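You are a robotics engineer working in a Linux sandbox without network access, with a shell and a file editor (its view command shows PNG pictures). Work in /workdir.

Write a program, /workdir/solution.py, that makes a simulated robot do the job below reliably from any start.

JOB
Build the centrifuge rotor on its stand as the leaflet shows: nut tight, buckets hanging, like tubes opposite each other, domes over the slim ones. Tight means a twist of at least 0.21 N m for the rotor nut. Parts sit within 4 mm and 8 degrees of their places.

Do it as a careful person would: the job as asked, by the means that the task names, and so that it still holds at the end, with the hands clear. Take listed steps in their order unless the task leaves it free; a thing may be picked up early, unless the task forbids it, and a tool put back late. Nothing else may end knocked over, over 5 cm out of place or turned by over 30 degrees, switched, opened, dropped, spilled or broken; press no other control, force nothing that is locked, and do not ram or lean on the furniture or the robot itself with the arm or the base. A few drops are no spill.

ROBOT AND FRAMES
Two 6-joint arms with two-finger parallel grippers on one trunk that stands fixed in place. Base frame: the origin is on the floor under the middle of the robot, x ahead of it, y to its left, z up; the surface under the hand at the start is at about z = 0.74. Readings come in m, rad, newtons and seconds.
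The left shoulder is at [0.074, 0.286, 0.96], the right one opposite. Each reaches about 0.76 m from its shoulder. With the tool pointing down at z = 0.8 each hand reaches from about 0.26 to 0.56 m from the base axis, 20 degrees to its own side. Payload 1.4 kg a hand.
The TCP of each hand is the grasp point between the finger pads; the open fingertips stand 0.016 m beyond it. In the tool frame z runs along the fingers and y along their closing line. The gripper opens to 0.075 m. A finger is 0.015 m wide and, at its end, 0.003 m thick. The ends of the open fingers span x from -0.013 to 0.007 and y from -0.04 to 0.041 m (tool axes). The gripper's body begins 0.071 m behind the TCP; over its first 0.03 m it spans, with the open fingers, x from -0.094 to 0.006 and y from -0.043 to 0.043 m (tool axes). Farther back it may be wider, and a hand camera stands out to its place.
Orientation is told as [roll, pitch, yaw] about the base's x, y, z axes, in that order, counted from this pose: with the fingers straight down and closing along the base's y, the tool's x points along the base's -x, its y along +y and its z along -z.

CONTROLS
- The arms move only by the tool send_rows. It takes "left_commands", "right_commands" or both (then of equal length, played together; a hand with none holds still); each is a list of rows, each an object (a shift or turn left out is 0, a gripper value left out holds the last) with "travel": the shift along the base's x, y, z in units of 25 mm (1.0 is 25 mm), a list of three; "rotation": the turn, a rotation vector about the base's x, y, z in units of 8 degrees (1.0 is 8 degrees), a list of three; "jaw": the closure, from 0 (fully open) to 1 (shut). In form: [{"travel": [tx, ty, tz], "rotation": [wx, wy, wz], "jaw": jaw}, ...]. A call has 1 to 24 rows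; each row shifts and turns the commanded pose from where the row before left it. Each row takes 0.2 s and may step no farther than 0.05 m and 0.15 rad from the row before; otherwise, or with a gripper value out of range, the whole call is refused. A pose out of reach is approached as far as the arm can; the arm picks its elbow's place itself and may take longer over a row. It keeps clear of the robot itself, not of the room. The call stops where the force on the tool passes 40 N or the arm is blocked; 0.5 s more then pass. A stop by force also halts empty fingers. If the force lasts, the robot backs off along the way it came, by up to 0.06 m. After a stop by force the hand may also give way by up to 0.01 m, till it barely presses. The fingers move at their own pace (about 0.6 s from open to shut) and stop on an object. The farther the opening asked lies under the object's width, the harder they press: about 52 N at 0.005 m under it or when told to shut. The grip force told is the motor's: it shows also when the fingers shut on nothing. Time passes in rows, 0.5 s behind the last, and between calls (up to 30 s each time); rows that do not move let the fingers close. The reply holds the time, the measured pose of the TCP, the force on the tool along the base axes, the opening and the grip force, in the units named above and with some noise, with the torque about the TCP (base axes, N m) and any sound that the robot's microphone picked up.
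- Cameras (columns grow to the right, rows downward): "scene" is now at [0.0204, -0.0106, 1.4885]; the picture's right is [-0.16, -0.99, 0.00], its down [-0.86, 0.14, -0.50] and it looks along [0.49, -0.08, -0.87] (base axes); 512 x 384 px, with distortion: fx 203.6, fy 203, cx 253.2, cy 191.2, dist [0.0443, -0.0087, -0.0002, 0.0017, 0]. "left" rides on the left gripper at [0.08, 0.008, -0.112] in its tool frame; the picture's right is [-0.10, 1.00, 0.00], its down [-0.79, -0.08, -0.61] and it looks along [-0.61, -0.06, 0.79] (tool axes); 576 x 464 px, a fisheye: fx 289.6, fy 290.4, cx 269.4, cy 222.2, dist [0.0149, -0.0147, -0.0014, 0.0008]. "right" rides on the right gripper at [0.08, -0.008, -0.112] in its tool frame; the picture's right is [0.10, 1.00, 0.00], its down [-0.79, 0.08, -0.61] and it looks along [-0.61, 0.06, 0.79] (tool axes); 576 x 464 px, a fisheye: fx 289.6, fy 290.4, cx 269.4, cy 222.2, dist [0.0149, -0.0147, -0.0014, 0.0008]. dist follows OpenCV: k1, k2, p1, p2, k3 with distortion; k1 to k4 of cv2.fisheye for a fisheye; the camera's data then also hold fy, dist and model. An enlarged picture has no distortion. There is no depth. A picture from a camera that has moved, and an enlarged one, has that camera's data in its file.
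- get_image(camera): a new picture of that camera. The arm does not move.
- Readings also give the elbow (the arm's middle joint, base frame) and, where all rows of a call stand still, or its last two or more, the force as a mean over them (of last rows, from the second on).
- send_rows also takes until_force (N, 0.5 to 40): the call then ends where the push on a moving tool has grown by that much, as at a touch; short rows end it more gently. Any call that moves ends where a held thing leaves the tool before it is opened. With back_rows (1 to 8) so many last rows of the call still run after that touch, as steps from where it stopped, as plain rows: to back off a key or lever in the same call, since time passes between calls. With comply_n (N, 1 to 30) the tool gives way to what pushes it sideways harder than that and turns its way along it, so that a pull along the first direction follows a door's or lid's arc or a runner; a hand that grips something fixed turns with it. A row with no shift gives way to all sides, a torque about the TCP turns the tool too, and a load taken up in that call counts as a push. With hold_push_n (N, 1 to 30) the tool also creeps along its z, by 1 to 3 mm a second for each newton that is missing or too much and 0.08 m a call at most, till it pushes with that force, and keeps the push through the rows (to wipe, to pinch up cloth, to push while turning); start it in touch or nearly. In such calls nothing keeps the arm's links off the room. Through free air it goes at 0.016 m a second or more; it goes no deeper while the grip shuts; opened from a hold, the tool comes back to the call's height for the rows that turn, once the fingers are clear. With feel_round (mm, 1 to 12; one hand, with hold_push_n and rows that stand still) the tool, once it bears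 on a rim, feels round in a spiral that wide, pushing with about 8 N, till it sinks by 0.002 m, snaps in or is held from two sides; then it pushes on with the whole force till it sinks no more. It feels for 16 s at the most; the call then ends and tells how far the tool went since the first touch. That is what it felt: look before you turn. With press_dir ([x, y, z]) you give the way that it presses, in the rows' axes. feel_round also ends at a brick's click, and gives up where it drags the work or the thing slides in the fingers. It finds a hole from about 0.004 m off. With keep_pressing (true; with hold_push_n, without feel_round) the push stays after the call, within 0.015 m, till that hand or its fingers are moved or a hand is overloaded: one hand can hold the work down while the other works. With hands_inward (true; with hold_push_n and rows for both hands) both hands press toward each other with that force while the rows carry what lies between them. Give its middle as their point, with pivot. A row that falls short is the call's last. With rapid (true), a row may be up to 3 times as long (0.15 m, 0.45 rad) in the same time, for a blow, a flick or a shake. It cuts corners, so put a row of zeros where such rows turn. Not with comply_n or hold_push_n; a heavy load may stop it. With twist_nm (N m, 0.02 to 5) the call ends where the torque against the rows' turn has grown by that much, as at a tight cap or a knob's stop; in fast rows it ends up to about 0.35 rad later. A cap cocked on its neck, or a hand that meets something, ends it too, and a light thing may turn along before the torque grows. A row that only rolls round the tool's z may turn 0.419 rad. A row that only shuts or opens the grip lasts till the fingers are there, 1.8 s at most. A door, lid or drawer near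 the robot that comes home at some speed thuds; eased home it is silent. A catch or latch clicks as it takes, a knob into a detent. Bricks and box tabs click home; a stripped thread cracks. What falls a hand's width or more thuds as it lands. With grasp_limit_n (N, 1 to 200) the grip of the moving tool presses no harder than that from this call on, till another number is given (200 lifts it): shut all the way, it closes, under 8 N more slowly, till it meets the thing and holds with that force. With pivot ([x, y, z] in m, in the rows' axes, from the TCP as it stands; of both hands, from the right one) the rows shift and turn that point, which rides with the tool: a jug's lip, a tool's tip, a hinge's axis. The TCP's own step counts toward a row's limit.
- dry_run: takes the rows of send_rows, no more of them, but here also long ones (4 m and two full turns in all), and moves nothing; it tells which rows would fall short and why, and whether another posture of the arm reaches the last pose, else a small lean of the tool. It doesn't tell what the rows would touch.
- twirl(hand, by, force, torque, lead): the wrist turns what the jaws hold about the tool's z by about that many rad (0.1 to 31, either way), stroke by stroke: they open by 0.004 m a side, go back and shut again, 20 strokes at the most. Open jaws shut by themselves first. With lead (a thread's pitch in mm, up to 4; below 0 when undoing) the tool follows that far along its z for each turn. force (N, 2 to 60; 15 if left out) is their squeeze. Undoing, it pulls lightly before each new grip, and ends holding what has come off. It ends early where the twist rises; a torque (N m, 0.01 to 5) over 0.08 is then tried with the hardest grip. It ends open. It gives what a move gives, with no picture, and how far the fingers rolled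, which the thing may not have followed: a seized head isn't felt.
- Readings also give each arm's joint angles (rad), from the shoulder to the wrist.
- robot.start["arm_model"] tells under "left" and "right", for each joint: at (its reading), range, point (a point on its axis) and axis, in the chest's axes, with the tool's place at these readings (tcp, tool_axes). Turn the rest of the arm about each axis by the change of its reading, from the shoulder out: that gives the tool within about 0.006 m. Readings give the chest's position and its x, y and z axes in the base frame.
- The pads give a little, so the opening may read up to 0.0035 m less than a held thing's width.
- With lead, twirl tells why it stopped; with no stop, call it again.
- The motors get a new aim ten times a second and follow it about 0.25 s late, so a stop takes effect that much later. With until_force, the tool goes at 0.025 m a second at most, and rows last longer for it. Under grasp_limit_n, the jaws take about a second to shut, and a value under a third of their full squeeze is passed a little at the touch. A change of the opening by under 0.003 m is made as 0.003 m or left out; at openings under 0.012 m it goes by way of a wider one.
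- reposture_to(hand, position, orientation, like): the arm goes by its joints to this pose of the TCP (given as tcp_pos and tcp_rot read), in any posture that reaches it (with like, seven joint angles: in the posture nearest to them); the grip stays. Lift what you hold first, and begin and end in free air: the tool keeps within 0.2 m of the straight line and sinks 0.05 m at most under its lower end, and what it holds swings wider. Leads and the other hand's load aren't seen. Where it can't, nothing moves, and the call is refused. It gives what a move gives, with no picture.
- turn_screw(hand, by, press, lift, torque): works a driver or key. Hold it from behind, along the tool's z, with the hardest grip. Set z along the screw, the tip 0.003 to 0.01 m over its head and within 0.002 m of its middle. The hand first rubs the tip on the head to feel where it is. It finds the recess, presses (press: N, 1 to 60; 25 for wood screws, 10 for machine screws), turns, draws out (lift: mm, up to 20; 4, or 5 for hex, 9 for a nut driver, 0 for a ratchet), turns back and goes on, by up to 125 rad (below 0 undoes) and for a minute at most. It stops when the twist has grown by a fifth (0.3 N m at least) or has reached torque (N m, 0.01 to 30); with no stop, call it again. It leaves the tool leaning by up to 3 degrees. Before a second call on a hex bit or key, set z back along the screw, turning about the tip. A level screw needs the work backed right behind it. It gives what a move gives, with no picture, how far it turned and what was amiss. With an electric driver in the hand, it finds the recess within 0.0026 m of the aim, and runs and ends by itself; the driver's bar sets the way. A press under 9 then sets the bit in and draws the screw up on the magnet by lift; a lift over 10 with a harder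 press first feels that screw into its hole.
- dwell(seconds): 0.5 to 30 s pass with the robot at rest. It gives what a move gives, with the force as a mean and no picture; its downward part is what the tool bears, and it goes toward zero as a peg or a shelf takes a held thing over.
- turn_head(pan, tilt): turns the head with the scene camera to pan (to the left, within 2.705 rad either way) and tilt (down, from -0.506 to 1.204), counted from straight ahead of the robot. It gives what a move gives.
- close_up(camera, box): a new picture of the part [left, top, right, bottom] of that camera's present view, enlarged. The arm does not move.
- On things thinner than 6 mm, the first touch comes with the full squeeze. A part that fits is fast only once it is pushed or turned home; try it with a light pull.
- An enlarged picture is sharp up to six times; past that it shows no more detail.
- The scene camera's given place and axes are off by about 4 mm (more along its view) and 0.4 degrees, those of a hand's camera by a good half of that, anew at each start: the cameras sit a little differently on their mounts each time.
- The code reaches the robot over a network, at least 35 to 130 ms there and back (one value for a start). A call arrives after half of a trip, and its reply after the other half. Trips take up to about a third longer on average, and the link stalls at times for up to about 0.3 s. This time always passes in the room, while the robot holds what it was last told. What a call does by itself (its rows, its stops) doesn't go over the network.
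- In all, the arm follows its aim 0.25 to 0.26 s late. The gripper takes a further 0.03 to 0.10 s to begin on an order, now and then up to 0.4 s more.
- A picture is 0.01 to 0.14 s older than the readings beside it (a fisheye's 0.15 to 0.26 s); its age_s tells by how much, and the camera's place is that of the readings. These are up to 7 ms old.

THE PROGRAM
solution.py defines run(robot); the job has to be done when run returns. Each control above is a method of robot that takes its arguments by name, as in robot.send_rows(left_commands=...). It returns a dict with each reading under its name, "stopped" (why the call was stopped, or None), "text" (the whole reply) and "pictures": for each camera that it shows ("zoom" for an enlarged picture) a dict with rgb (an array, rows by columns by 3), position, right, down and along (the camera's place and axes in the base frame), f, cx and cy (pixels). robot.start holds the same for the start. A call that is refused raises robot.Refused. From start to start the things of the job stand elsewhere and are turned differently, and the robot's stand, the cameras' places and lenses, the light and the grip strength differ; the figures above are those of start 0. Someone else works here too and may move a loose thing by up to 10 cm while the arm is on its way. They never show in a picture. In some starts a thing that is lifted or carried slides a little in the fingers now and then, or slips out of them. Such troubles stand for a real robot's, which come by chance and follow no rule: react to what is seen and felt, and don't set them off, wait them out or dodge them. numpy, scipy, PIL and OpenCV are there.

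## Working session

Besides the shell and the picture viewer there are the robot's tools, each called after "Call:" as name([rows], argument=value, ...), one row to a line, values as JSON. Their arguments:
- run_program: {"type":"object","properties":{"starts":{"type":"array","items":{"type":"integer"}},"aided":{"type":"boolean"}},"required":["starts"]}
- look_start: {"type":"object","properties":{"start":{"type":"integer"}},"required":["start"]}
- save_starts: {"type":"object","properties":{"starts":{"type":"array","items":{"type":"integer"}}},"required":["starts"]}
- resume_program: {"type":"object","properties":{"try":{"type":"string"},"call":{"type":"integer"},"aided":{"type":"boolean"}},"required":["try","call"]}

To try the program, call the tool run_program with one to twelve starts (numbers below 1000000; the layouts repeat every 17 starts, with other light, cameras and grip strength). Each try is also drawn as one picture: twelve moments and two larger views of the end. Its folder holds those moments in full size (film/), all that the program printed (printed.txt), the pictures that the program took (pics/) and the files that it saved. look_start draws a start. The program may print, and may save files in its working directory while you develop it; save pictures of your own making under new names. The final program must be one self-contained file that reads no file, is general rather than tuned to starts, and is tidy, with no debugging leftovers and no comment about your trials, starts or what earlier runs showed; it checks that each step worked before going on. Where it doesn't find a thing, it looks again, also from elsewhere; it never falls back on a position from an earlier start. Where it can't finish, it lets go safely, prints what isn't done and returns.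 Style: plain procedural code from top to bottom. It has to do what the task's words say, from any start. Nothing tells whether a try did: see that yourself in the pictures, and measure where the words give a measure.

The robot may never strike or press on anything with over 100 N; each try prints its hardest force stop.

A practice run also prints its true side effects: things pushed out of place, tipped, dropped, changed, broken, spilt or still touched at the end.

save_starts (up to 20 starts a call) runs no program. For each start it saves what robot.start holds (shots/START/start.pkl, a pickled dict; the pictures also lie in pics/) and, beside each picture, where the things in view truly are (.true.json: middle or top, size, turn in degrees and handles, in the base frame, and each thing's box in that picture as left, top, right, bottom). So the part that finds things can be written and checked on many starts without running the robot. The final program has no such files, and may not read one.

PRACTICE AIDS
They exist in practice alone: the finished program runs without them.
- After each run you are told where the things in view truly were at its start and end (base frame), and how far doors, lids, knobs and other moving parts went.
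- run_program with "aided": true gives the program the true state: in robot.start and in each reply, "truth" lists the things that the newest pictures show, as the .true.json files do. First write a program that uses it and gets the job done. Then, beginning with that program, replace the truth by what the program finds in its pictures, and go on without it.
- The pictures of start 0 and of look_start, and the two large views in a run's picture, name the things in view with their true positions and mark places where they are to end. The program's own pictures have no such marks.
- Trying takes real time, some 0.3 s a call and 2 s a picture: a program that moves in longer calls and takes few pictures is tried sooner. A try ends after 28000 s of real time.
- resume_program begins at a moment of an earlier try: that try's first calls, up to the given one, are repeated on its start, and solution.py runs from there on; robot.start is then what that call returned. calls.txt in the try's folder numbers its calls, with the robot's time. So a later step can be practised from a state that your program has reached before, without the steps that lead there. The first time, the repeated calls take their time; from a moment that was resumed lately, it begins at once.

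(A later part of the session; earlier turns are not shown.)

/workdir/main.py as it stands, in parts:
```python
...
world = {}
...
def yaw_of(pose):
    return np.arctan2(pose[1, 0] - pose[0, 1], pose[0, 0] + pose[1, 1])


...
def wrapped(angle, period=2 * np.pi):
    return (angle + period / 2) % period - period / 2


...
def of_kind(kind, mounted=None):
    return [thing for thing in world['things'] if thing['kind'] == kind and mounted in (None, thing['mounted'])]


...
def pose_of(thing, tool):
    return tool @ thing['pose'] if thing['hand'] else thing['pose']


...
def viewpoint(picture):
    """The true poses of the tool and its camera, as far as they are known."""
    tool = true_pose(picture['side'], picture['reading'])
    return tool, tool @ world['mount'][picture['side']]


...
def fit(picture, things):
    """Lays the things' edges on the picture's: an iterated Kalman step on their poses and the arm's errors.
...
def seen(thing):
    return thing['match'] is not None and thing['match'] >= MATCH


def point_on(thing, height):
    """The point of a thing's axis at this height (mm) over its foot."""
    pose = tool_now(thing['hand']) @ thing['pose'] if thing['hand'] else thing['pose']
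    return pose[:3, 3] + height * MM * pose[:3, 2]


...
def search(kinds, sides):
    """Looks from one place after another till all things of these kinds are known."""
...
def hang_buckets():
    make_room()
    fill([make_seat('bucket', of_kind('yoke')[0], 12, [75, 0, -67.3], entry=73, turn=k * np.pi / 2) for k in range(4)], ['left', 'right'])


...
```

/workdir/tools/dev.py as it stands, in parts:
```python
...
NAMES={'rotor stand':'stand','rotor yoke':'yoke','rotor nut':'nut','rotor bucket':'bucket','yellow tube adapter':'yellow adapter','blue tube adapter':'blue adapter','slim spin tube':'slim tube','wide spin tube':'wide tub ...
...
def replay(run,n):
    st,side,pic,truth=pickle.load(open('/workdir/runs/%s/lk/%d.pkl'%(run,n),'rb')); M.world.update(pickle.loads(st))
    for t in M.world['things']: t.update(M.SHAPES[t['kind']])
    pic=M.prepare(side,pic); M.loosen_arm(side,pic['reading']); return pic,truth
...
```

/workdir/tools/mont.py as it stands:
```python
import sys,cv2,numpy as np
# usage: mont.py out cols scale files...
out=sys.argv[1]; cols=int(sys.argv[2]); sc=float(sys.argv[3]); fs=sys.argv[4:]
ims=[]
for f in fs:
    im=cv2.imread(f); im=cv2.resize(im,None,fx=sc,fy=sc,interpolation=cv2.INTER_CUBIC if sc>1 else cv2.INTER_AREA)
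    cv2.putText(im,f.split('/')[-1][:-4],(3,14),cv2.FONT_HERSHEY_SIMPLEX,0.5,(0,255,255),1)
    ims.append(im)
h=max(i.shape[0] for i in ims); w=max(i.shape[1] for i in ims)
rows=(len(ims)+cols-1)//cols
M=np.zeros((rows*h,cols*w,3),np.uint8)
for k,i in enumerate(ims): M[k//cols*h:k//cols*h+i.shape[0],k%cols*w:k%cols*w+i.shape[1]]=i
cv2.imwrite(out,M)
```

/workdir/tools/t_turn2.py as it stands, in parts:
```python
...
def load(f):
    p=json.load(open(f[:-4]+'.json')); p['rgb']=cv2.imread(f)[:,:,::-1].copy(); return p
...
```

```bash
cd /workdir && cat tools/hook.py tools/dev.py solution.py; ls runs | tail -40; cat tools/t_turn2.py
```

```text
"""dev wrapper: logs, overlays, checkpoints"""
from dev import *
import os
cv2.setNumThreads(1)
D=dict(n=0,looks=0,truth=None,verbose=True)
class Spy:
    def __init__(s,robot): s.r=robot; s.start=robot.start; s.Refused=robot.Refused
    def __getattr__(s,name):
        f=getattr(s.r,name)
        def g(**k):
            r=f(**k); D['n']+=1
            if r.get('truth') is not None and r.get('pictures'): D['truth']=r['truth']
            if name=='send_rows':
                h='left' if 'left_commands' in k else 'right'; rows=k[h+'_commands']; M.note(r)
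                pickle.dump((D['n'],h,k,{a:b for a,b in r.items() if a not in('pictures','truth')},(M.held_by(h) or {}).get('kind')),open('moves.pkl','ab'))
                tr=np.sum([q['travel'] for q in rows],0)*25; ro=np.sum([q['rotation'] for q in rows],0)*8
                log('  c%d t%.0f %s n%d d%s r%s -> %s F%s T%s w%.1f %s %s'%(D['n'],r['t'],h[0],len(rows),f1(tr),f1(ro),f1(M.tool_now(h)[:3,3]*1e3),f1(r[h+'_contact_force']),f2(r[h+'_torque']),r[h+'_grip_width']*1e3,r['stopped'] or '',' '.join(l for l in r['text'].split('\n') if not(l.startswith(('t:','left_','right_','chest','head')) or 'joints allow' in l))))
            return r
        return g
def f1(v): return '['+' '.join('%.1f'%x for x in v)+']'
def f2(v): return '['+' '.join('%.2f'%x for x in v)+']'
def log(s):
    with open('log.txt','a') as f: f.write(s+'\n')
def truth_of(t):
    P=M.point_on(t,500*t['height']); c=[q for q in D['truth'] or [] if NAMES.get(q['name'])==t['kind']]
    if not c: return None
    return min(c,key=lambda q:np.linalg.norm(np.array(q['centre'])-P))
def state(t):
    q=truth_of(t); s='%s%d:%s'%(t['kind'][:2],t['slot'].start//6-9,'-' if t['match'] is None else int(t['match']*100))
    return s,q
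def install(robot,resume=None):
    spy=Spy(robot)
    if resume:
        M.world.update(pickle.load(open(resume,'rb'))); M.world['robot']=spy; D['n']=M.world['calls']; M.note(robot.start if 'left_tcp_pos' in robot.start else M.world['reply']); [t.update(M.SHAPES[t['kind']]) for t in M.world['things']]
    else: M.begin(spy)
    look=M.look
    def spied(side,*a,**k):
        os.makedirs('lk',exist_ok=True); st=pickle.dumps({k:v for k,v in M.world.items() if k not in('robot','reply')}|{'reply':{k:v for k,v in M.world['reply'].items() if k!='pictures'}})
        t0=time.time(); T0=M.tool_now(side); pic=look(side,*a,**k); pickle.dump((st,side,{k:v for k,v in pic.items() if k not in('smooth','gx','gy','free','fields','side','reading')},D['truth']),open('lk/%d.pkl'%D['n'],'wb'))
        T=M.viewpoint(pic)[0]
        vis=[t for t in M.world['things'] if t['match'] is not None and t['hand'] in(None,side)]
        log('L%d %s f%d corr%s %s'%(D['n'],side[0],pic['f'],f1(M.twist_between(T0,T)*np.r_[[1e3]*3,[57.3]*3]),' '.join(state(t)[0] for t in vis)))
        h=M.held_by(side)
        if h:
            q=truth_of(h); P=T@h['pose']
            log('     held %s at %s lean%s yaw%.1f inhand%s %s'%(h['kind'],f1(M.point_on(h,500*h['height'])*1e3),f1(P[:2,2]*57.3),np.degrees(M.yaw_of(P)),f1(np.r_[M.placed(h['pose'],np.array([[0,0,h['height']]]))[0]*1e3,np.degrees(np.arctan2(-h['pose'][0,2],-h['pose'][2,2])),h['pose'][1,2]*57.3]),q and (q['centre'],q['yaw'],q['tilt'])))
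        os.makedirs('ov',exist_ok=True); cv2.imwrite('ov/%04d.jpg'%D['n'],overlay(pic),[1,88])
        return pic
    M.look=spied
    for name in ('take','set_in'):
        def wrap(f,name):
            def g(plan):
                checkpoint(); log('== %s c%d %s %s score%.2f tilt%d take%d put%d'%(name,D['n'],plan['side'],plan['thing']['kind'],plan['score'],plan['tilt']*57.3,plan['take']*57.3,plan['put']*57.3))
                M.world['plan']=plan; r=f(plan); log('== %s -> %s'%(name,r))
                if name=='set_in': log('   OFF %s %s match %s'%(plan['thing']['kind'],f1(M.off_seat(plan['thing'],plan['seat'],700*plan['thing']['height'])),plan['thing']['match'])); compare([plan['thing'],plan['seat']['support']])
                return r
            return g
        setattr(M,name,wrap(getattr(M,name),name))
def checkpoint():
    os.makedirs('ck',exist_ok=True); M.world['calls']=D['n']
    pickle.dump({k:v for k,v in M.world.items() if k!='robot'},open('ck/%d.pkl'%D['n'],'wb'))
def compare(things=None):
    for t in things or M.world['things'][2:]:
        q=truth_of(t); P=M.point_on(t,500*t['height'])
        log('   %-14s est %s lean%s yaw %.1f | %s'%(t['kind'],f1(P*1e3),f1(t['pose'][:2,2]*57.3),np.degrees(M.yaw_of(t['pose'])),q and (q['centre'],q['yaw'],q['tilt'],q['foot_top_z'])))
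import sys; sys.path.insert(0,'/workdir')
import numpy as np, cv2, pickle, time
import main as M
np.set_printoptions(precision=2,suppress=True,linewidth=200)
NAMES={'rotor stand':'stand','rotor yoke':'yoke','rotor nut':'nut','rotor bucket':'bucket','yellow tube adapter':'yellow adapter','blue tube adapter':'blue adapter','slim spin tube':'slim tube','wide spin tube':'wide tube','aerosol dome':'dome'}
class Fake:
    def __init__(s,start): s.start=start
def truth_things(lists):
    seen={}
    for L in lists:
        for t in L or []:
            if t['name'] in NAMES: seen[(t['name'],tuple(t['centre']))]=t
    return [(NAMES[t['name']],M.frame([t['centre'][0],t['centre'][1],t['foot_top_z'][0]],M.turned(np.radians(t['yaw'])))) for t in seen.values()]
def overlay(pic,sc=1.0,things=None,mask=True):
    im=np.clip((pic['rgb'][:,:,::-1]/255.)**0.75*255,0,255).astype(np.uint8)
    im=cv2.resize(im,None,fx=sc,fy=sc,interpolation=cv2.INTER_CUBIC)
    if mask:
        cs,_=cv2.findContours(cv2.resize((pic['free']>0.5).astype(np.uint8),None,fx=sc,fy=sc,interpolation=cv2.INTER_NEAREST),cv2.RETR_LIST,cv2.CHAIN_APPROX_SIMPLE); cv2.drawContours(im,cs,-1,(120,60,60),1)
    for t,e in M.in_view(pic,things or M.world['things']):
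        u,n,own,_=M.linearised(pic,t,e); k=max(1,.35e-3*np.median(np.linalg.norm(own[:,0,:3],axis=1))); o,f=M.edge_offsets(pic,u,n,1.5*k)
        for q,ok in zip(u,f&(abs(o)<1.5*k)):
            cv2.circle(im,tuple(np.round(((q+.5)*sc-.5)*16).astype(int)),14,(0,255,0) if ok else (255,0,255),-1,cv2.LINE_AA,4)
        if t['match'] is not None: cv2.putText(im,'%d'%(t['match']*100),tuple((u.mean(0)*sc).astype(int)),0,0.45,(0,255,255),1)
    return im
def grid(ims,cols):
    h=max(i.shape[0] for i in ims);w=max(i.shape[1] for i in ims);G=np.zeros((-(-len(ims)//cols)*h,cols*w,3),np.uint8)
    for k,i in enumerate(ims): G[k//cols*h:k//cols*h+i.shape[0],k%cols*w:k%cols*w+i.shape[1]]=i
    return G
def replay(run,n):
    st,side,pic,truth=pickle.load(open('/workdir/runs/%s/lk/%d.pkl'%(run,n),'rb')); M.world.update(pickle.loads(st))
    for t in M.world['things']: t.update(M.SHAPES[t['kind']])
    pic=M.prepare(side,pic); M.loosen_arm(side,pic['reading']); return pic,truth
def plot(x,y,cols=None,w=800,h=170,title='',line=True):
    im=np.full((h,w,3),255,np.uint8); x=np.asarray(x,float); y=np.asarray(y,float); lo,hi=np.percentile(y,[0.5,99.5]); pad=(hi-lo)*.08+1e-9; lo-=pad; hi+=pad
    X=(40+(x-x.min())/(np.ptp(x)+1e-9)*(w-50)).astype(int); Y=((hi-y)/(hi-lo)*h).astype(int)
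    st=10**np.floor(np.log10((hi-lo)/2.5)); st*=(1,2,5)[min(2,int((hi-lo)/st/9))]
    for v in np.arange(np.ceil(lo/st)*st,hi,st):
        yy=int((hi-v)/(hi-lo)*h); cv2.line(im,(38,yy),(w,yy),(225,225,225)); cv2.putText(im,'%.3g'%round(v,6),(0,yy+4),0,.35,(0,0,0))
    if line: cv2.polylines(im,[np.c_[X,Y].astype(np.int32)],False,(200,200,200))
    for k in range(len(X)): cv2.circle(im,(int(X[k]),int(Y[k])),2,(0,0,0) if cols is None else tuple(map(int,cols[k])),-1)
    cv2.putText(im,'%s x:%.3g..%.3g'%(title,x.min(),x.max()),(45,11),0,.4,(0,100,0)); im[-1]=0; return im
import sys; sys.path.insert(0,'/workdir/tools')
from hook import *
import resource,traceback
def run(robot):
    install(robot)
    try:
        for step in (M.survey,M.mount_yoke,M.fasten_nut,M.hang_buckets,M.insert_adapters,M.insert_tubes,M.put_on_domes):
            checkpoint(); log('#### '+step.__name__); step()
        for side in M.SIGN: M.park(side)
        print('DONE')
    except Exception as e:
        log(traceback.format_exc()); print('FAIL',step.__name__,repr(e))
    checkpoint(); compare(); log('rss %d cpu %.0f'%(resource.getrusage(0).ru_maxrss/1024,time.process_time()))
002_start1
003_start0
004_start0
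005_start2
006_start0
007_start0
008_start15
008_start2
008_start9
009_start0
010_start0
010_start3
010_start8
011_start0
011_start3
012_start0
013_start0
014_start0
015_start0
016_start0
017_start0
018_start0
019_start0
020_start0
020_start1
020_start2
020_start3
021_start10
021_start11
021_start12
021_start13
021_start14
021_start15
021_start4
021_start5
021_start6
021_start7
021_start8
021_start9
from dev import *
import json,glob
def load(f):
    p=json.load(open(f[:-4]+'.json')); p['rgb']=cv2.imread(f)[:,:,::-1].copy(); return p
def resp(pic,pix,nor,win,thr):
    steps=np.arange(-win,win+.1,1.)
    pr=pix[:,None]+nor[:,None]*steps[:,None]
    gx,gy=M.lookup(pic['gx'],pr),M.lookup(pic['gy'],pr); nx,ny=nor.T[:,:,None,None]
    ac,al=np.linalg.norm(gx*nx+gy*ny,axis=2),np.linalg.norm(gy*nx-gx*ny,axis=2)
    v=(ac-1.5*al).max(1).clip(0)
    return v/(v+thr)
def curves(pic,t):
    out=[]
    for a in np.arange(0,180,3):
        tr=dict(t,pose=t['pose']@M.frame([0,0,0],M.turned(np.radians(a))))
        e=M.visible_edges(pic,tr,True)
        if len(e)<8: out.append([0]*4); continue
        L=[M.linearised(pic,tr,e-np.r_[0,0,d*1e-3,0,0,0])[:2] for d in (0,22,34)]
        row=[]
        for win,thr in((1,.01),(2,.01),(2,.02),(1,.03)):
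            r=[resp(pic,*l,win,thr) for l in L]
            row.append((r[0]-np.maximum(r[1],r[2])).sum()/np.sqrt(len(e)))
        out.append(row)
    return np.array(out)
for n,k in (('018',15),('018',18),('026',18),('030',16),('025',15),('025',16),('025',17),('025',18)):
    M.world.update(pickle.load(open('../runs/009_start0/ck/21.pkl','rb')))
    for t in M.world['things']: t.update({k:v for k,v in M.SHAPES[t['kind']].items()})
    t=[t for t in M.world['things'] if t['slot'].start//6-9==k][0]
    t['keyed']=False;t['pose']=M.frame(t['pose'][:3,3])
    pic=M.prepare('left',load(glob.glob('../runs/009_start0/pics/%s_*.png'%n)[0]))
    M.doubt(t,(3,1,0.3,0)); M.fit(pic,[t]); m=t['match']
    C=curves(pic,t); tr={15:-85,18:-92,16:-71,17:-120}[k]; s=''
    for c in C.T:
        i=c.argmax(); far=np.abs(M.wrapped((np.arange(len(c))-i)*3.,180))>14
        s+=' | err %4.0f %.2f/%.2f'%(M.wrapped(i*3-tr,180),c.max(),c[far].max())
    print(n,k,int(pic['f']),s)
```

```bash
cd /workdir/runs && df -h /workdir | tail -1; du -sh . ; for s in 4 7 8 10; do echo "=== $s"; grep -n "held bucket" 021_start$s/log.txt | awk '{print}' | sed -e 's/inhand.*\] (/ (/' | cut -c1-150 | head -24; done
```

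```text
/dev/vda        252G  6.3G   75G   8% /
4.8G	.
=== 4
246:     held bucket at [538.4 -126.9 896.7] lean[0.9 -0.8] yaw150.8  ([0.54, -0.12, 0.897], -24.0, 1)
250:     held bucket at [538.1 -131.7 894.0] lean[0.2 0.1] yaw152.0  ([0.54, -0.124, 0.894], -22.0, 0)
264:     held bucket at [536.4 -132.9 901.7] lean[0.3 0.2] yaw151.5  ([0.538, -0.127, 0.902], -22.0, 0)
267:     held bucket at [538.3 -131.2 896.0] lean[0.0 0.0] yaw151.7  ([0.54, -0.125, 0.896], -22.0, 0)
282:     held bucket at [539.0 -130.4 902.7] lean[-0.1 -0.0] yaw152.1  ([0.541, -0.124, 0.903], -21.0, 0)
287:     held bucket at [539.1 -131.9 896.4] lean[-0.0 0.2] yaw151.8  ([0.541, -0.125, 0.897], -21.0, 0)
292:     held bucket at [539.0 -130.5 891.8] lean[-0.2 -0.1] yaw152.1  ([0.541, -0.124, 0.892], -21.0, 0)
295:     held bucket at [538.7 -130.8 891.1] lean[-0.1 0.0] yaw152.1  ([0.541, -0.124, 0.891], -21.0, 0)
308:     held bucket at [537.0 -133.4 905.4] lean[0.1 0.3] yaw152.0  ([0.539, -0.127, 0.906], -21.0, 0)
312:     held bucket at [537.3 -132.0 892.8] lean[0.1 -0.2] yaw151.5  ([0.539, -0.126, 0.893], -21.0, 0)
315:     held bucket at [538.2 -130.9 890.0] lean[0.0 -0.2] yaw151.9  ([0.54, -0.125, 0.89], -21.0, 0)
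327:     held bucket at [539.0 -130.0 901.7] lean[0.2 -0.1] yaw152.4  ([0.541, -0.123, 0.902], -20.0, 0)
331:     held bucket at [534.7 -127.7 886.1] lean[1.2 -1.0] yaw151.8  ([0.537, -0.121, 0.886], -21.0, 1)
336:     held bucket at [534.7 -127.7 885.6] lean[1.1 -1.0] yaw152.3  ([0.537, -0.121, 0.886], -21.0, 1)
340:     held bucket at [533.8 -126.9 880.6] lean[1.3 -1.3] yaw152.0  ([0.536, -0.121, 0.881], -21.0, 2)
344:     held bucket at [537.7 -131.5 890.0] lean[0.2 -0.1] yaw152.4  ([0.54, -0.125, 0.89], -21.0, 0)
=== 7
249:     held bucket at [494.1 -152.6 899.3] lean[0.9 0.2] yaw90.0  ([0.489, -0.159, 0.899], -86.0, 1)
253:     held bucket at [494.3 -152.5 894.9] lean[-0.2 0.1] yaw90.1  ([0.489, -0.159, 0.895], -87.0, 0)
267:     held bucket at [493.5 -150.1 907.2] lean[0.5 -1.3] yaw89.0  ([0.488, -0.156, 0.907], -88.0, 2)
273:     held bucket at [494.9 -152.7 896.8] lean[0.0 -0.1] yaw89.2  ([0.49, -0.159, 0.897], -87.0, 0)
285:     held bucket at [493.7 -150.2 902.4] lean[0.2 -0.5] yaw89.6  ([0.489, -0.156, 0.903], -87.0, 1)
290:     held bucket at [495.1 -153.0 895.3] lean[0.1 -0.2] yaw89.2  ([0.49, -0.159, 0.896], -87.0, 0)
304:     held bucket at [493.0 -151.6 905.4] lean[0.4 -0.7] yaw89.2  ([0.488, -0.158, 0.906], -87.0, 1)
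310:     held bucket at [493.7 -153.6 894.6] lean[0.2 0.1] yaw89.2  ([0.489, -0.16, 0.895], -88.0, 0)
314:     held bucket at [494.2 -152.6 891.4] lean[0.0 -0.2] yaw89.2  ([0.489, -0.159, 0.892], -87.0, 0)
327:     held bucket at [496.3 -151.2 900.7] lean[-0.2 -0.3] yaw89.3  ([0.492, -0.157, 0.901], -87.0, 0)
333:     held bucket at [495.0 -153.7 898.1] lean[-0.1 -0.0] yaw89.2  ([0.49, -0.16, 0.898], -87.0, 0)
=== 8
250:     held bucket at [561.7 -34.6 906.1] lean[-1.1 -0.2] yaw33.1  ([0.562, -0.036, 0.906], -149.0, 1)
255:     held bucket at [560.0 -31.9 894.5] lean[-0.0 -0.2] yaw37.3  ([0.561, -0.033, 0.894], -144.0, 0)
267:     held bucket at [559.1 -32.5 907.7] lean[0.2 0.0] yaw37.3  ([0.558, -0.035, 0.908], -145.0, 0)
270:     held bucket at [559.8 -32.2 893.9] lean[0.3 -0.0] yaw37.3  ([0.56, -0.034, 0.894], -144.0, 0)
278:     held bucket at [560.2 -32.8 813.8] lean[0.0 0.1] yaw36.6  ([0.561, -0.034, 0.814], -144.0, 0)
304:     held bucket at [550.4 -134.5 906.0] lean[-0.4 -0.6] yaw127.0  ([0.55, -0.136, 0.906], -61.0, 1)
309:     held bucket at [546.0 -137.4 894.5] lean[-0.2 -0.0] yaw127.8  ([0.546, -0.139, 0.895], -60.0, 0)
320:     held bucket at [544.2 -137.5 903.4] lean[0.5 -0.1] yaw127.2  ([0.544, -0.139, 0.904], -61.0, 0)
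325:     held bucket at [545.7 -136.7 891.3] lean[0.0 -0.1] yaw127.7  ([0.546, -0.138, 0.891], -60.0, 0)
327:     held bucket at [545.6 -136.7 891.4] lean[0.0 -0.1] yaw127.8  ([0.546, -0.138, 0.892], -60.0, 0)
342:     held bucket at [546.7 -136.6 903.6] lean[0.1 -0.1] yaw127.8  ([0.547, -0.138, 0.904], -60.0, 0)
345:     held bucket at [546.1 -136.3 895.1] lean[0.1 -0.3] yaw127.5  ([0.546, -0.138, 0.895], -60.0, 0)
350:     held bucket at [545.6 -137.7 892.9] lean[0.1 0.1] yaw127.4  ([0.546, -0.14, 0.893], -60.0, 0)
365:     held bucket at [545.5 -137.6 903.4] lean[0.1 0.2] yaw127.6  ([0.545, -0.14, 0.904], -60.0, 0)
368:     held bucket at [545.4 -137.5 893.4] lean[0.1 0.1] yaw127.8  ([0.545, -0.14, 0.894], -60.0, 0)
382:     held bucket at [545.7 -136.2 903.2] lean[0.1 0.1] yaw128.0  ([0.546, -0.138, 0.903], -60.0, 0)
386:     held bucket at [546.5 -137.2 896.1] lean[-0.2 0.1] yaw127.3  ([0.547, -0.139, 0.896], -60.0, 0)
=== 10
292:     held bucket at [567.5 -27.0 902.9] lean[1.4 1.2] yaw15.0  ([0.567, -0.013, 0.903], -153.0, 2)
298:     held bucket at [567.9 -25.0 895.7] lean[-0.3 0.1] yaw14.1  ([0.567, -0.011, 0.896], -154.0, 0)
312:     held bucket at [567.9 -23.4 906.4] lean[-0.2 0.1] yaw14.1  ([0.567, -0.009, 0.907], -154.0, 0)
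315:     held bucket at [567.6 -23.7 895.8] lean[-0.3 0.2] yaw14.0  ([0.567, -0.01, 0.896], -154.0, 0)
329:     held bucket at [565.7 -22.8 900.9] lean[0.1 -0.3] yaw14.1  ([0.563, -0.01, 0.9], -154.0, 0)
333:     held bucket at [569.0 -22.6 896.3] lean[-0.2 0.3] yaw14.2  ([0.567, -0.01, 0.896], -154.0, 0)
346:     held bucket at [568.6 -22.2 903.0] lean[-0.5 0.3] yaw14.0  ([0.568, -0.009, 0.903], -154.0, 1)
351:     held bucket at [568.5 -23.3 892.7] lean[-0.1 0.0] yaw14.6  ([0.568, -0.01, 0.892], -153.0, 0)
365:     held bucket at [567.2 -24.1 904.1] lean[-0.5 0.3] yaw14.4  ([0.566, -0.011, 0.904], -154.0, 1)
370:     held bucket at [567.7 -24.1 893.9] lean[-0.2 0.1] yaw14.4  ([0.567, -0.011, 0.893], -155.0, 0)
```

```bash
cd /workdir/runs && awk '/== take c199/,/c240/' 021_start4/log.txt | cut -c1-200 | head -70
```

```text
== take c199 left bucket score1.15 tilt52 take-55 put-25
  c200 t395 r n17 d[-206.7 -351.8 108.8] r[-9.5 12.1 -62.9] -> [260.6 -448.5 1024.4] F[-0.4 1.4 -0.9] T[0.03 0.00 0.01] w75.0  
  c201 t400 l n18 d[399.2 -237.1 -110.7] r[-18.5 -40.5 -56.2] -> [653.7 240.0 894.6] F[-2.1 -0.2 -0.1] T[-0.01 -0.03 0.00] w64.7  
L202 l f289 corr[-2.5 -0.6 2.8 -0.3 -0.2 0.4] st2:76 bl3:67 ye5:59 ye6:43 do8:57 nu9:58 wi10:55 sl11:31 sl12:65 yo13:62 bu14:74 wi15:41 bu17:68 bu18:79
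  c203 t402 l n6 d[3.1 -9.3 -43.0] r[-0.0 0.2 -1.2] -> [653.7 230.3 856.4] F[-1.0 -0.8 -0.1] T[0.01 0.02 0.02] w64.7  
L204 l f441 corr[-0.4 -0.6 0.7 -0.0 0.0 0.0] bu14:77 bu17:77 bu18:70
  c205 t404 l n5 d[0.8 1.1 -22.8] r[-0.1 -0.0 0.4] -> [655.1 229.9 834.2] F[-0.3 0.6 -0.1] T[0.03 -0.04 0.01] w64.7  
L206 l f421 corr[-0.1 -0.4 0.4 0.1 -0.0 0.1] wi10:56 bu14:70 wi15:21 bu17:68 bu18:65
  c207 t406 l n4 d[-1.0 1.4 -2.5] r[0.1 0.2 0.3] -> [653.4 229.5 832.1] F[0.3 -0.1 0.5] T[0.04 0.02 0.00] w64.7  
  c208 t408 l n4 d[0.4 1.5 0.1] r[-0.1 -0.1 0.4] -> [653.7 230.5 829.6] F[0.4 -0.4 -0.1] T[0.00 0.07 0.03] w64.7  
  c209 t409 l n4 d[0.2 0.5 2.5] r[-0.1 -0.1 -0.1] -> [652.6 230.7 829.4] F[-1.4 -0.2 -0.5] T[0.02 0.01 0.01] w64.7  
  c210 t411 l n4 d[1.2 0.2 2.8] r[-0.0 -0.3 -0.2] -> [654.1 231.7 832.6] F[-1.5 0.8 0.8] T[-0.01 -0.01 -0.02] w64.7  
  c211 t412 l n1 d[0.0 0.0 0.0] r[0.0 0.0 0.0] -> [654.2 231.3 832.5] F[-0.8 0.0 -0.5] T[0.01 -0.05 -0.02] w48.2  
== take -> True
== set_in c211 left bucket score1.15 tilt52 take-55 put-25
  c212 t414 l n4 d[-0.2 0.2 24.5] r[0.0 -0.0 0.0] -> [647.0 231.1 839.3] F[-0.8 -0.3 -2.7] T[0.02 -0.03 -0.05] w48.2  
  c213 t415 l n4 d[6.5 0.2 19.1] r[0.1 -2.4 -0.1] -> [655.8 232.3 860.4] F[-0.2 -0.4 -1.8] T[0.01 0.02 0.01] w48.2  
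  c214 t419 l n18 d[-143.2 -379.2 122.9] r[-11.9 3.9 31.0] -> [531.1 -128.0 976.2] F[-0.9 1.1 -1.5] T[-0.02 0.00 -0.01] w48.2  
  c215 t421 l n5 d[-2.0 -2.4 -24.7] r[-2.1 0.7 0.4] -> [528.2 -127.7 940.8] F[1.9 -1.6 -1.0] T[0.05 0.02 -0.01] w48.2  
  c216 t423 l n4 d[0.3 -1.5 11.1] r[-1.4 -0.8 -0.2] -> [527.4 -127.4 946.6] F[0.3 0.1 -1.4] T[-0.01 0.02 0.03] w48.2 stopped in row 4 (left hand): the arm was blocked; the commanded pose is now the me
L217 l f413 corr[2.3 0.8 -1.8 -0.1 -0.1 -0.0] nu9:100 wi10:86 yo13:86 bu17:69
     held bucket at [538.4 -126.9 896.7] lean[0.9 -0.8] yaw150.8 inhand[-2.3 2.8 9.6 52.5 0.6] ([0.54, -0.12, 0.897], -24.0, 1)
  c218 t425 l n4 d[-1.8 -4.6 -2.0] r[-1.0 -0.7 1.1] -> [527.1 -129.0 938.8] F[1.5 0.6 -1.9] T[0.02 0.05 -0.01] w48.2  stops so far: 1
  c219 t426 l n4 d[1.0 -2.0 3.9] r[-0.8 -0.5 0.6] -> [528.3 -131.1 942.0] F[-1.8 1.6 -1.8] T[0.01 0.00 -0.01] w48.2  stops so far: 1
L220 l f414 corr[0.8 -0.0 -0.1 -0.0 -0.0 0.1] nu9:100 wi10:91 yo13:84 bu17:67
     held bucket at [538.1 -131.7 894.0] lean[0.2 0.1] yaw152.0 inhand[-2.1 2.9 9.3 52.5 0.7] ([0.54, -0.124, 0.894], -22.0, 0)
  c221 t429 l n5 d[-0.4 -0.8 -8.0] r[0.1 -0.2 -0.1] -> [528.6 -132.1 936.0] F[0.7 -0.7 -1.0] T[0.03 0.02 0.02] w48.2  stops so far: 1
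  c222 t430 l n5 d[0.1 0.2 -8.1] r[0.1 -0.1 0.1] -> [528.6 -132.4 928.8] F[-0.2 0.6 -0.5] T[-0.01 0.05 -0.04] w48.2  stops so far: 1
  c223 t432 l n5 d[0.0 -0.2 -8.0] r[-0.0 0.0 -0.0] -> [528.5 -133.4 922.4] F[-0.6 0.0 -0.5] T[0.03 0.05 0.00] w48.2  stops so far: 1
  c224 t434 l n7 d[0.1 -0.5 -24.1] r[-0.0 0.0 -0.0] -> [528.5 -132.7 898.5] F[-0.5 0.2 -0.8] T[0.00 0.01 -0.01] w48.2  stops so far: 1
  c225 t436 l n7 d[0.1 -0.5 -24.1] r[-0.0 0.0 -0.0] -> [528.0 -132.3 874.4] F[-0.7 1.0 -0.6] T[0.04 0.02 -0.02] w48.2  stops so far: 1
  c226 t438 l n5 d[0.1 -0.2 -12.1] r[-0.0 0.0 -0.0] -> [527.9 -132.3 867.1] F[-2.6 -0.2 3.3] T[-0.05 0.16 -0.12] w48.2  stops so far: 1
  c227 t442 l n19 d[0.0 0.0 0.0] r[0.0 0.0 0.0] -> [528.1 -131.4 867.1] F[-1.9 1.7 0.6] T[0.02 0.10 -0.05] w48.2  stops so far: 1
  c228 t444 l n4 d[0.0 -0.1 -4.8] r[-0.0 0.0 -0.0] -> [528.3 -131.6 866.5] F[-2.1 3.1 4.3] T[-0.07 0.16 -0.19] w48.2  stops so far: 1
  c229 t446 l n7 d[-0.6 2.1 102.1] r[0.0 -0.0 -0.0] -> [528.7 -132.1 950.8] F[0.1 0.7 -2.1] T[-0.01 0.00 0.01] w48.2  stops so far: 1
  c230 t447 l n4 d[-0.7 1.1 17.8] r[-0.4 -0.5 0.1] -> [528.0 -133.0 967.3] F[0.0 -1.3 -0.7] T[0.02 0.02 -0.02] w48.2  stops so far: 1
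  c231 t449 l n5 d[0.9 1.3 1.1] r[-0.1 0.5 -0.3] -> [528.0 -131.6 971.5] F[-0.3 0.0 -0.6] T[0.01 0.01 -0.02] w48.2  stops so far: 1
  c232 t450 l n5 d[1.0 -0.6 -21.1] r[0.1 0.2 -0.1] -> [528.6 -131.6 950.3] F[0.8 -0.7 -0.3] T[-0.03 0.03 0.01] w48.2  stops so far: 1
L233 l f398 corr[-1.1 -0.6 -0.7 -0.2 0.1 0.1] nu9:96 wi10:62 yo13:30 bu17:69
     held bucket at [536.4 -132.9 901.7] lean[0.3 0.2] yaw151.5 inhand[-2.1 2.9 9.4 52.5 0.7] ([0.538, -0.127, 0.902], -22.0, 0)
  c234 t452 l n4 d[1.9 1.7 -6.9] r[0.2 -0.2 0.6] -> [529.6 -130.3 943.8] F[0.1 -0.5 -1.1] T[0.01 0.01 0.00] w48.2  stops so far: 1
L235 l f410 corr[-0.3 -0.4 0.1 -0.1 -0.0 0.1] nu9:100 wi10:89 yo13:88 bu17:67
     held bucket at [538.3 -131.2 896.0] lean[0.0 0.0] yaw151.7 inhand[-2.1 2.9 9.3 52.6 0.7] ([0.54, -0.125, 0.896], -22.0, 0)
  c236 t455 l n5 d[-0.1 -0.3 -8.1] r[-0.0 0.0 0.3] -> [529.1 -131.0 937.5] F[0.1 -1.2 -1.8] T[0.02 0.01 0.04] w48.2  stops so far: 1
  c237 t456 l n5 d[0.1 0.0 -8.1] r[-0.1 0.1 0.4] -> [529.1 -130.3 930.0] F[0.9 -1.0 -1.4] T[-0.03 0.03 -0.01] w48.2  stops so far: 1
  c238 t458 l n5 d[0.0 -0.2 -8.0] r[-0.0 0.0 -0.0] -> [528.9 -130.2 923.9] F[0.1 0.6 -0.4] T[0.03 0.00 -0.01] w48.2  stops so far: 1
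  c239 t460 l n7 d[0.1 -0.5 -24.1] r[-0.0 0.0 -0.0] -> [528.1 -130.3 901.4] F[0.2 0.2 -1.4] T[0.02 -0.01 -0.01] w48.2  stops so far: 1
  c240 t462 l n7 d[0.1 -0.5 -24.1] r[-0.0 0.0 -0.0] -> [528.6 -130.0 876.5] F[0.0 -0.2 -0.6] T[0.00 -0.01 0.06] w48.2  stops so far: 1
```

```bash
cd /workdir && python tools/mont.py view/a.png 3 0.9 runs/021_start4/ov/0204.jpg runs/021_start4/ov/0206.jpg runs/021_start4/ov/0220.jpg $(ls runs/021_start10/ov/*.jpg | awk -F/ '{n=$4+0; if(n>=243 && n<=262) print}' | tail -4 | head -3) ; ls runs/021_start10/ov | tr '\n' ' ' | cut -c1-900
```

```text
0002.jpg 0003.jpg 0005.jpg 0007.jpg 0010.jpg 0011.jpg 0012.jpg 0014.jpg 0016.jpg 0017.jpg 0018.jpg 0020.jpg 0022.jpg 0026.jpg 0028.jpg 0030.jpg 0032.jpg 0043.jpg 0047.jpg 0059.jpg 0063.jpg 0064.jpg 0075.jpg 0077.jpg 0084.jpg 0087.jpg 0090.jpg 0092.jpg 0094.jpg 0103.jpg 0106.jpg 0111.jpg 0114.jpg 0117.jpg 0119.jpg 0128.jpg 0134.jpg 0140.jpg 0146.jpg 0152.jpg 0158.jpg 0164.jpg 0170.jpg 0176.jpg 0182.jpg 0187.jpg 0193.jpg 0199.jpg 0207.jpg 0214.jpg 0221.jpg 0227.jpg 0239.jpg 0243.jpg 0245.jpg 0247.jpg 0257.jpg 0262.jpg 0275.jpg 0277.jpg 0290.jpg 0293.jpg 0305.jpg 0309.jpg 0322.jpg 0326.jpg 
```

View /workdir/view/a.png

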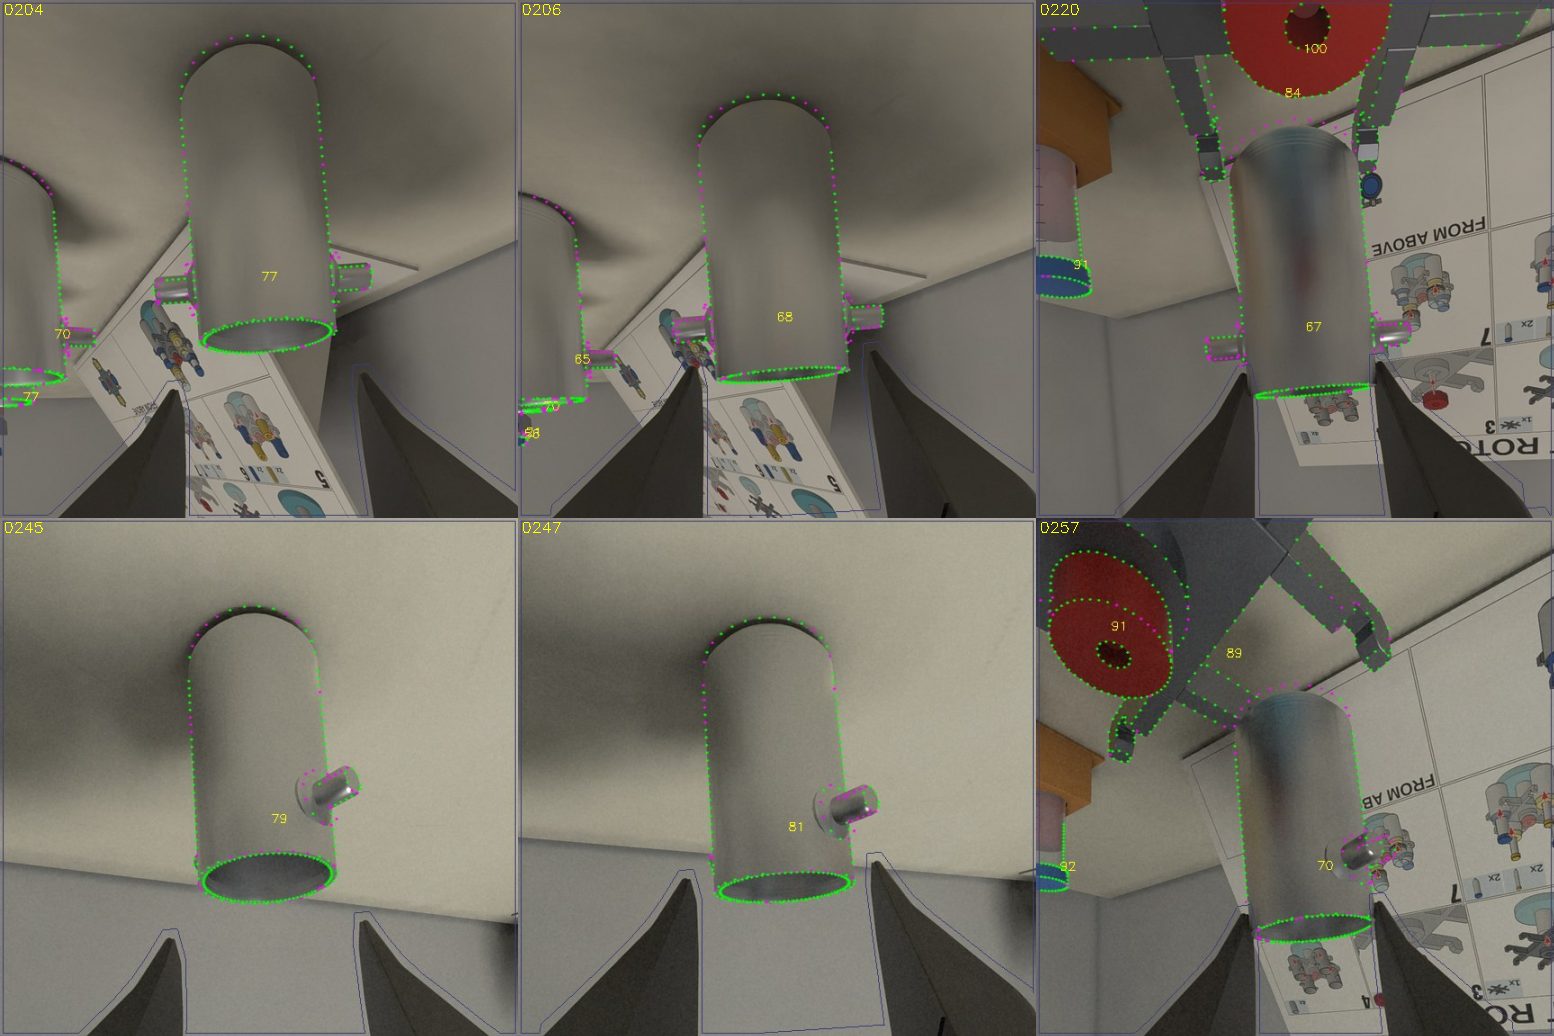

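```bash
cd /workdir/tools && cat > d_pins.py <<'EOF'
"""collect bucket views: picture, camera pose, bucket pose with the true yaw (in my frame)"""
from dev import *
import glob,os,re
out=[]
for run in sorted(glob.glob('../runs/02[01]_start*')):
    name=os.path.basename(run); log=open(run+'/log.txt').read()
    m=re.search(r'#### hang_buckets(.*?)(#### insert_adapters|$)',log,re.S)
    if not m: continue
    ns=[int(x) for x in re.findall(r'^L(\d+) ',m.group(1),re.M)]
    rot=0; prev=None; cnt=0
    for n in ns:
        pic,truth=replay(name,n); M.fit(pic,M.world['things'])
        A=[];B=[];tr={}
        for t in M.world['things'][2:]:
            c=[q for q in truth or [] if NAMES.get(q['name'])==t['kind']]
            if not c: continue
            P=M.point_on(t,500*t['height']); q=min(c,key=lambda q:np.linalg.norm(np.array(q['centre'])-P))
            if np.linalg.norm(np.array(q['centre'])-P)<0.03:
                tr[id(t)]=q
                if t['kind'] not in('stand','yoke','nut') or t['kind']=='yoke': A.append(P[:2]);B.append(q['centre'][:2])
        if len(A)>=3:
            A=np.array(A)-np.mean(A,0);B=np.array(B)-np.mean(B,0)
            if (A**2).sum()>0.15**2: rot=np.arctan2((B[:,0]*A[:,1]-B[:,1]*A[:,0]).sum(),(A*B).sum())
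        tool,cam=M.viewpoint(pic)
        for t in M.of_kind('bucket'):
            if M.seen(t) and id(t) in tr and t['hand'] in(None,pic['side']) and not t['mounted']:
                P=M.pose_of(t,tool); d=np.linalg.norm(M.point_on(t,68)-cam[:3,3])
                if pic['f']/d<1100: continue
                err=M.wrapped(M.yaw_of(P)-np.radians(tr[id(t)]['yaw'])-rot,np.pi)
                loc=(cam[:3,3]-M.point_on(t,68))@P[:3,:3]
                out.append(dict(run=name,n=n,slot=t['slot'],err=err,rot=rot,held=bool(t['hand']),res=pic['f']/d/1e3,el=np.degrees(np.arctan2(loc[2],np.hypot(*loc[:2]))),az=np.degrees(M.wrapped(np.arctan2(loc[1],loc[0])+err,np.pi)),keyed=t['keyed']))
    print(name,len(out),flush=True)
pickle.dump(out,open('../view/pins.pkl','wb'))
EOF
time python d_pins.py && python - <<'EOF'
import pickle,numpy as np
D=pickle.load(open('/workdir/view/pins.pkl','rb'))
key=None
for d in D:
    k=(d['run'],d['slot'].start)
from collections import defaultdict
G=defaultdict(list)
for d in D: G[d['run'],d['slot'].start].append(d)
for k,v in G.items():
    print(k[0][4:],k[1]//6-9,'rot%.1f'%np.degrees(v[-1]['rot']),' '.join('%s%.0f(%d,%d)'%('h' if d['held'] else '',np.degrees(d['err']),d['az'],d['el']) for d in v[-7:] ) if len(v)<12 else 'LONG '+' '.join('%s%.0f(%d,%d)'%('h' if d['held'] else '',np.degrees(d['err']),d['az'],d['el']) for d in v[:7]))
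EOF
```

```text
020_start0 49
020_start1 86
020_start2 128
020_start3 167
021_start10 180
021_start11 222
021_start12 256
021_start13 300
021_start14 339
021_start15 382
021_start4 406
021_start5 445
021_start6 473
021_start7 490
021_start8 521
021_start9 564
start0 16 rot-1.8 LONG -1(0,18) -1(0,8) -1(0,2) -2(70,37) -2(0,20) -2(0,8) -2(0,2)
start0 17 rot-1.8 -1(73,25) -0(73,12) -0(73,4)
start0 19 rot-1.6 LONG -58(-47,34) -1(74,27) -1(72,12) -1(72,3) h-0(73,3) h-2(74,4) h-2(74,6)
start0 15 rot-2.0 LONG 1(67,50) 1(66,34) 1(66,25) 2(-66,42) 2(-67,31) 2(-67,23) 2(58,51)
start0 18 rot-1.8 -1(85,29) -1(85,22) h-2(84,22) h0(85,22) h-1(84,22) h0(85,22) h0(85,22)
start1 16 rot-3.2 -1(-80,40) -1(67,49) -1(65,41) -1(65,35) h0(67,35) h-1(66,35) h-2(66,34)
start1 17 rot-3.2 1(35,16) h0(34,15) h-0(33,15) h-1(33,15) h-0(33,15) h-1(33,15) h-0(33,15)
start1 15 rot-3.3 LONG 1(-88,57) 1(89,43) 1(-89,33) 1(-89,56) 1(-89,50) 1(89,43) 1(-78,48)
start1 18 rot-3.2 -0(-40,23) -0(-40,16) h-2(-40,15) h-2(-41,15) h-1(-41,15) h-0(-41,15) h-1(-41,15)
start2 16 rot-2.3 LONG 1(79,33) 1(79,19) 1(79,7) 1(84,45) 1(82,32) 1(81,19) 1(-80,46)
start2 18 rot-2.1 -1(69,13) -1(69,4) h-1(70,6) h-1(70,7) h-0(71,7) h-1(70,7) h-1(70,7)
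start2 15 rot-2.4 -1(74,37) -1(74,31) h0(74,31) h-0(73,31) h0(73,31) h0(74,31) h0(74,30)
start2 17 rot-2.3 h-0(-28,11) h0(-28,11) h0(-28,11) h0(-27,11) h0(-28,11) h0(-27,11) h-0(-28,11)
start3 16 rot-3.3 1(-13,30) 1(-84,53) 1(-82,47) 1(29,34) 1(30,52)
start3 17 rot-3.2 1(14,34) 1(11,25) 1(13,16) h0(13,15) h2(14,15) h2(14,15) h1(13,15)
start3 15 rot-3.3 -0(6,57) -0(-85,43) -0(-86,34) -0(-86,28) h-0(-86,27) h-0(-86,27) h0(-86,27)
start3 18 rot-3.3 1(80,33) 1(80,23) h0(80,22) h-1(80,22) h-0(80,22) h-0(80,22) h0(80,22)
start3 19 rot-3.3 82(65,41) 1(29,51)
start3 20 rot-3.3 82(66,41) 1(29,52)
start3 21 rot-3.3 82(65,42) 0(30,51)
start3 22 rot-3.3 82(66,42) 1(30,51)
start3 23 rot-3.3 82(65,42) 0(31,51)
start3 24 rot-3.3 82(65,42) 0(31,51)
start10 17 rot-3.0 LONG 0(-46,38) 0(-43,27) 0(-43,19) h-10(-53,18) h-9(-53,18) h-9(-53,18) h-9(-53,18)
start11 16 rot-0.4 LONG -1(69,50) -1(71,42) -1(71,34) -1(59,48) -1(57,41) -1(57,33) -1(54,52)
start11 18 rot-0.4 0(38,39) 0(37,31) 0(36,24) h2(37,23) h2(37,24) h1(37,23) -1(34,34)
start11 15 rot-0.5 1(-75,45) 1(-76,38) 1(-76,31) h-0(-76,30) h1(-75,30) h-0(-76,30) -0(-75,41)
start11 17 rot-0.3 h-2(-43,23) h-2(-43,23) h-2(-43,23) h-2(-43,23) h-2(-43,23) h-3(-44,23) 0(-40,34)
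start12 16 rot-4.4 LONG -1(14,12) -1(14,7) -1(-68,26) -1(-69,17) -1(-69,11) -1(-82,45) -1(-83,38)
start12 18 rot-4.6 h0(28,11) h1(28,11) h-0(28,11) -0(28,25)
start12 17 rot-4.4 -1(-76,21) -1(-76,13) h-2(-80,11) h-0(-79,11) h-1(-79,11) h0(-79,11) 0(-80,24)
start12 15 rot-4.6 0(63,49) 0(61,40) 0(61,35) h-1(61,34) h-1(62,34) h-1(62,33) 0(62,43)
start13 16 rot2.5 -1(61,33) -1(60,24) -1(60,18) -1(43,32) -1(43,20) -1(-54,27)
start13 17 rot2.4 h-2(75,18) h-2(75,18) h-1(76,18) h-1(76,18) h-2(76,18) h-2(76,17) 2(78,29)
start13 18 rot2.5 1(21,30) 1(-4,32) 1(-4,20) 1(-4,12) h-0(-3,10) h-0(-4,10) -1(-3,24)
start13 13 rot2.4 -2(67,36) -2(66,28) -2(66,20) h0(67,19) h-0(67,19) h0(67,20) 0(66,31)
start13 19 rot2.5 LONG 90(79,45) 1(26,49) 1(26,41) 1(24,35) h-1(25,34) h-1(25,34) h-2(25,34)
start14 17 rot-0.2 1(30,34) 1(29,23) 1(30,15) h-1(27,15) h-0(27,15) h-1(27,15) 1(27,29)
start14 18 rot-0.2 1(-77,23) 1(-77,15) h-1(-80,14) h-0(-79,14) h-0(-79,14) h0(-79,14) 0(-80,28)
start14 15 rot-0.2 -0(-78,40) -0(-78,34) h1(-79,33) h1(-79,33) h1(-79,33) h-0(-78,32) -0(-79,43)
start14 16 rot-0.3 1(56,51) 1(52,43) 2(52,38) h1(53,38) h1(53,38) h1(53,37) 1(53,46)
start15 14 rot0.4 h0(73,10) h0(73,10) h-0(73,10) h0(73,10) h0(74,10) h0(74,10) 1(74,24)
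start15 18 rot0.4 0(-64,34) 0(-64,26) h-0(-64,25) h-1(-64,25) h-1(-65,25) h0(-64,25) 0(-65,37)
start15 17 rot0.4 1(61,37) 1(60,27) 1(60,19) h-0(59,18) h0(60,18) h-0(59,17) 0(59,29)
start15 16 rot0.2 LONG -1(4,55) -1(-61,32) -1(-62,25) -1(-62,19) -0(-21,28) -0(-23,16) -0(-22,8)
start4 17 rot-0.4 LONG 0(3,31) 0(3,20) 0(3,12) h-5(0,11) h-6(-1,11) h-6(-1,11) h-6(0,11)
start4 18 rot-0.4 -0(-3,23) -0(-4,14) -0(-5,8)
start4 14 rot-0.4 -1(-7,10) -1(-7,5)
start5 16 rot-1.5 2(-30,32) 2(-29,20) 2(-29,12) h1(-30,11) h1(-29,11) h0(-30,11) 0(-31,24)
start5 17 rot-1.5 1(77,40) 1(74,31) 1(74,24) h1(74,23) h-0(73,22) h-1(73,22) -0(74,34)
start5 15 rot-1.6 1(-59,51) 1(-59,44) 1(-59,38) h2(-58,39) h1(-58,38) h1(-58,39) 0(-59,47)
start5 18 rot-1.5 LONG 1(68,43) 1(66,35) 1(66,27) h0(66,27) h0(66,27) h0(66,27) h0(66,27)
start6 18 rot-4.1 h0(-30,11) h0(-29,11) h-0(-30,11) h0(-30,11) -1(-32,25)
start6 16 rot-4.3 1(82,39) 1(81,32) 1(81,23) h-0(81,22) h-0(81,22) h-1(81,22) 0(81,35)
start6 17 rot-4.3 1(86,43) 1(85,34) 1(85,27) h1(85,27) h2(85,27) h0(84,27) 0(84,38)
start6 15 rot-4.2 h-1(-36,37) h-1(-36,37) h-2(-37,37) h-2(-37,37) h-2(-36,37) -1(-36,46)
start7 16 rot2.4 1(81,50) 1(84,36) 1(84,21)
start7 18 rot2.4 LONG 0(29,31) 0(28,20) 0(29,11) h-6(21,11) h-5(22,11) h-5(22,10) h-6(21,10)
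start8 16 rot0.4 -1(-65,32) -1(-62,23) -1(-63,16) -1(-2,21) -1(-2,13) -1(-1,6)
start8 17 rot0.4 1(-86,20) h2(-81,18) h1(-81,18) h2(-80,18) h1(-81,18) h0(-81,18) -0(-82,31)
start8 15 rot0.4 LONG 1(14,32) 1(13,20) 1(15,10) h8(21,11) h7(21,11) h8(22,11) h7(21,11)
start8 18 rot0.5 1(-56,49)
start9 16 rot-2.1 LONG 1(74,50) 2(75,36) 2(76,24) 1(80,54) 1(77,39) 1(-81,46) 1(-80,36)
start9 18 rot-2.3 -1(29,31) -1(29,20) -1(30,13) h-1(30,11) h-0(30,11) h0(30,10) 1(31,25)
start9 15 rot-2.2 -1(54,51) -1(52,44) -1(52,38) h-1(53,38) h-1(53,38) h-1(53,37) -0(53,47)
start9 17 rot-2.1 LONG -0(-36,35) -0(-37,23) -0(-37,15) h-0(-36,14) h-0(-36,14) h-0(-37,14) h-0(-37,14)
real	1m14.854s
user	2m26.694s
sys	0m0.792s
```

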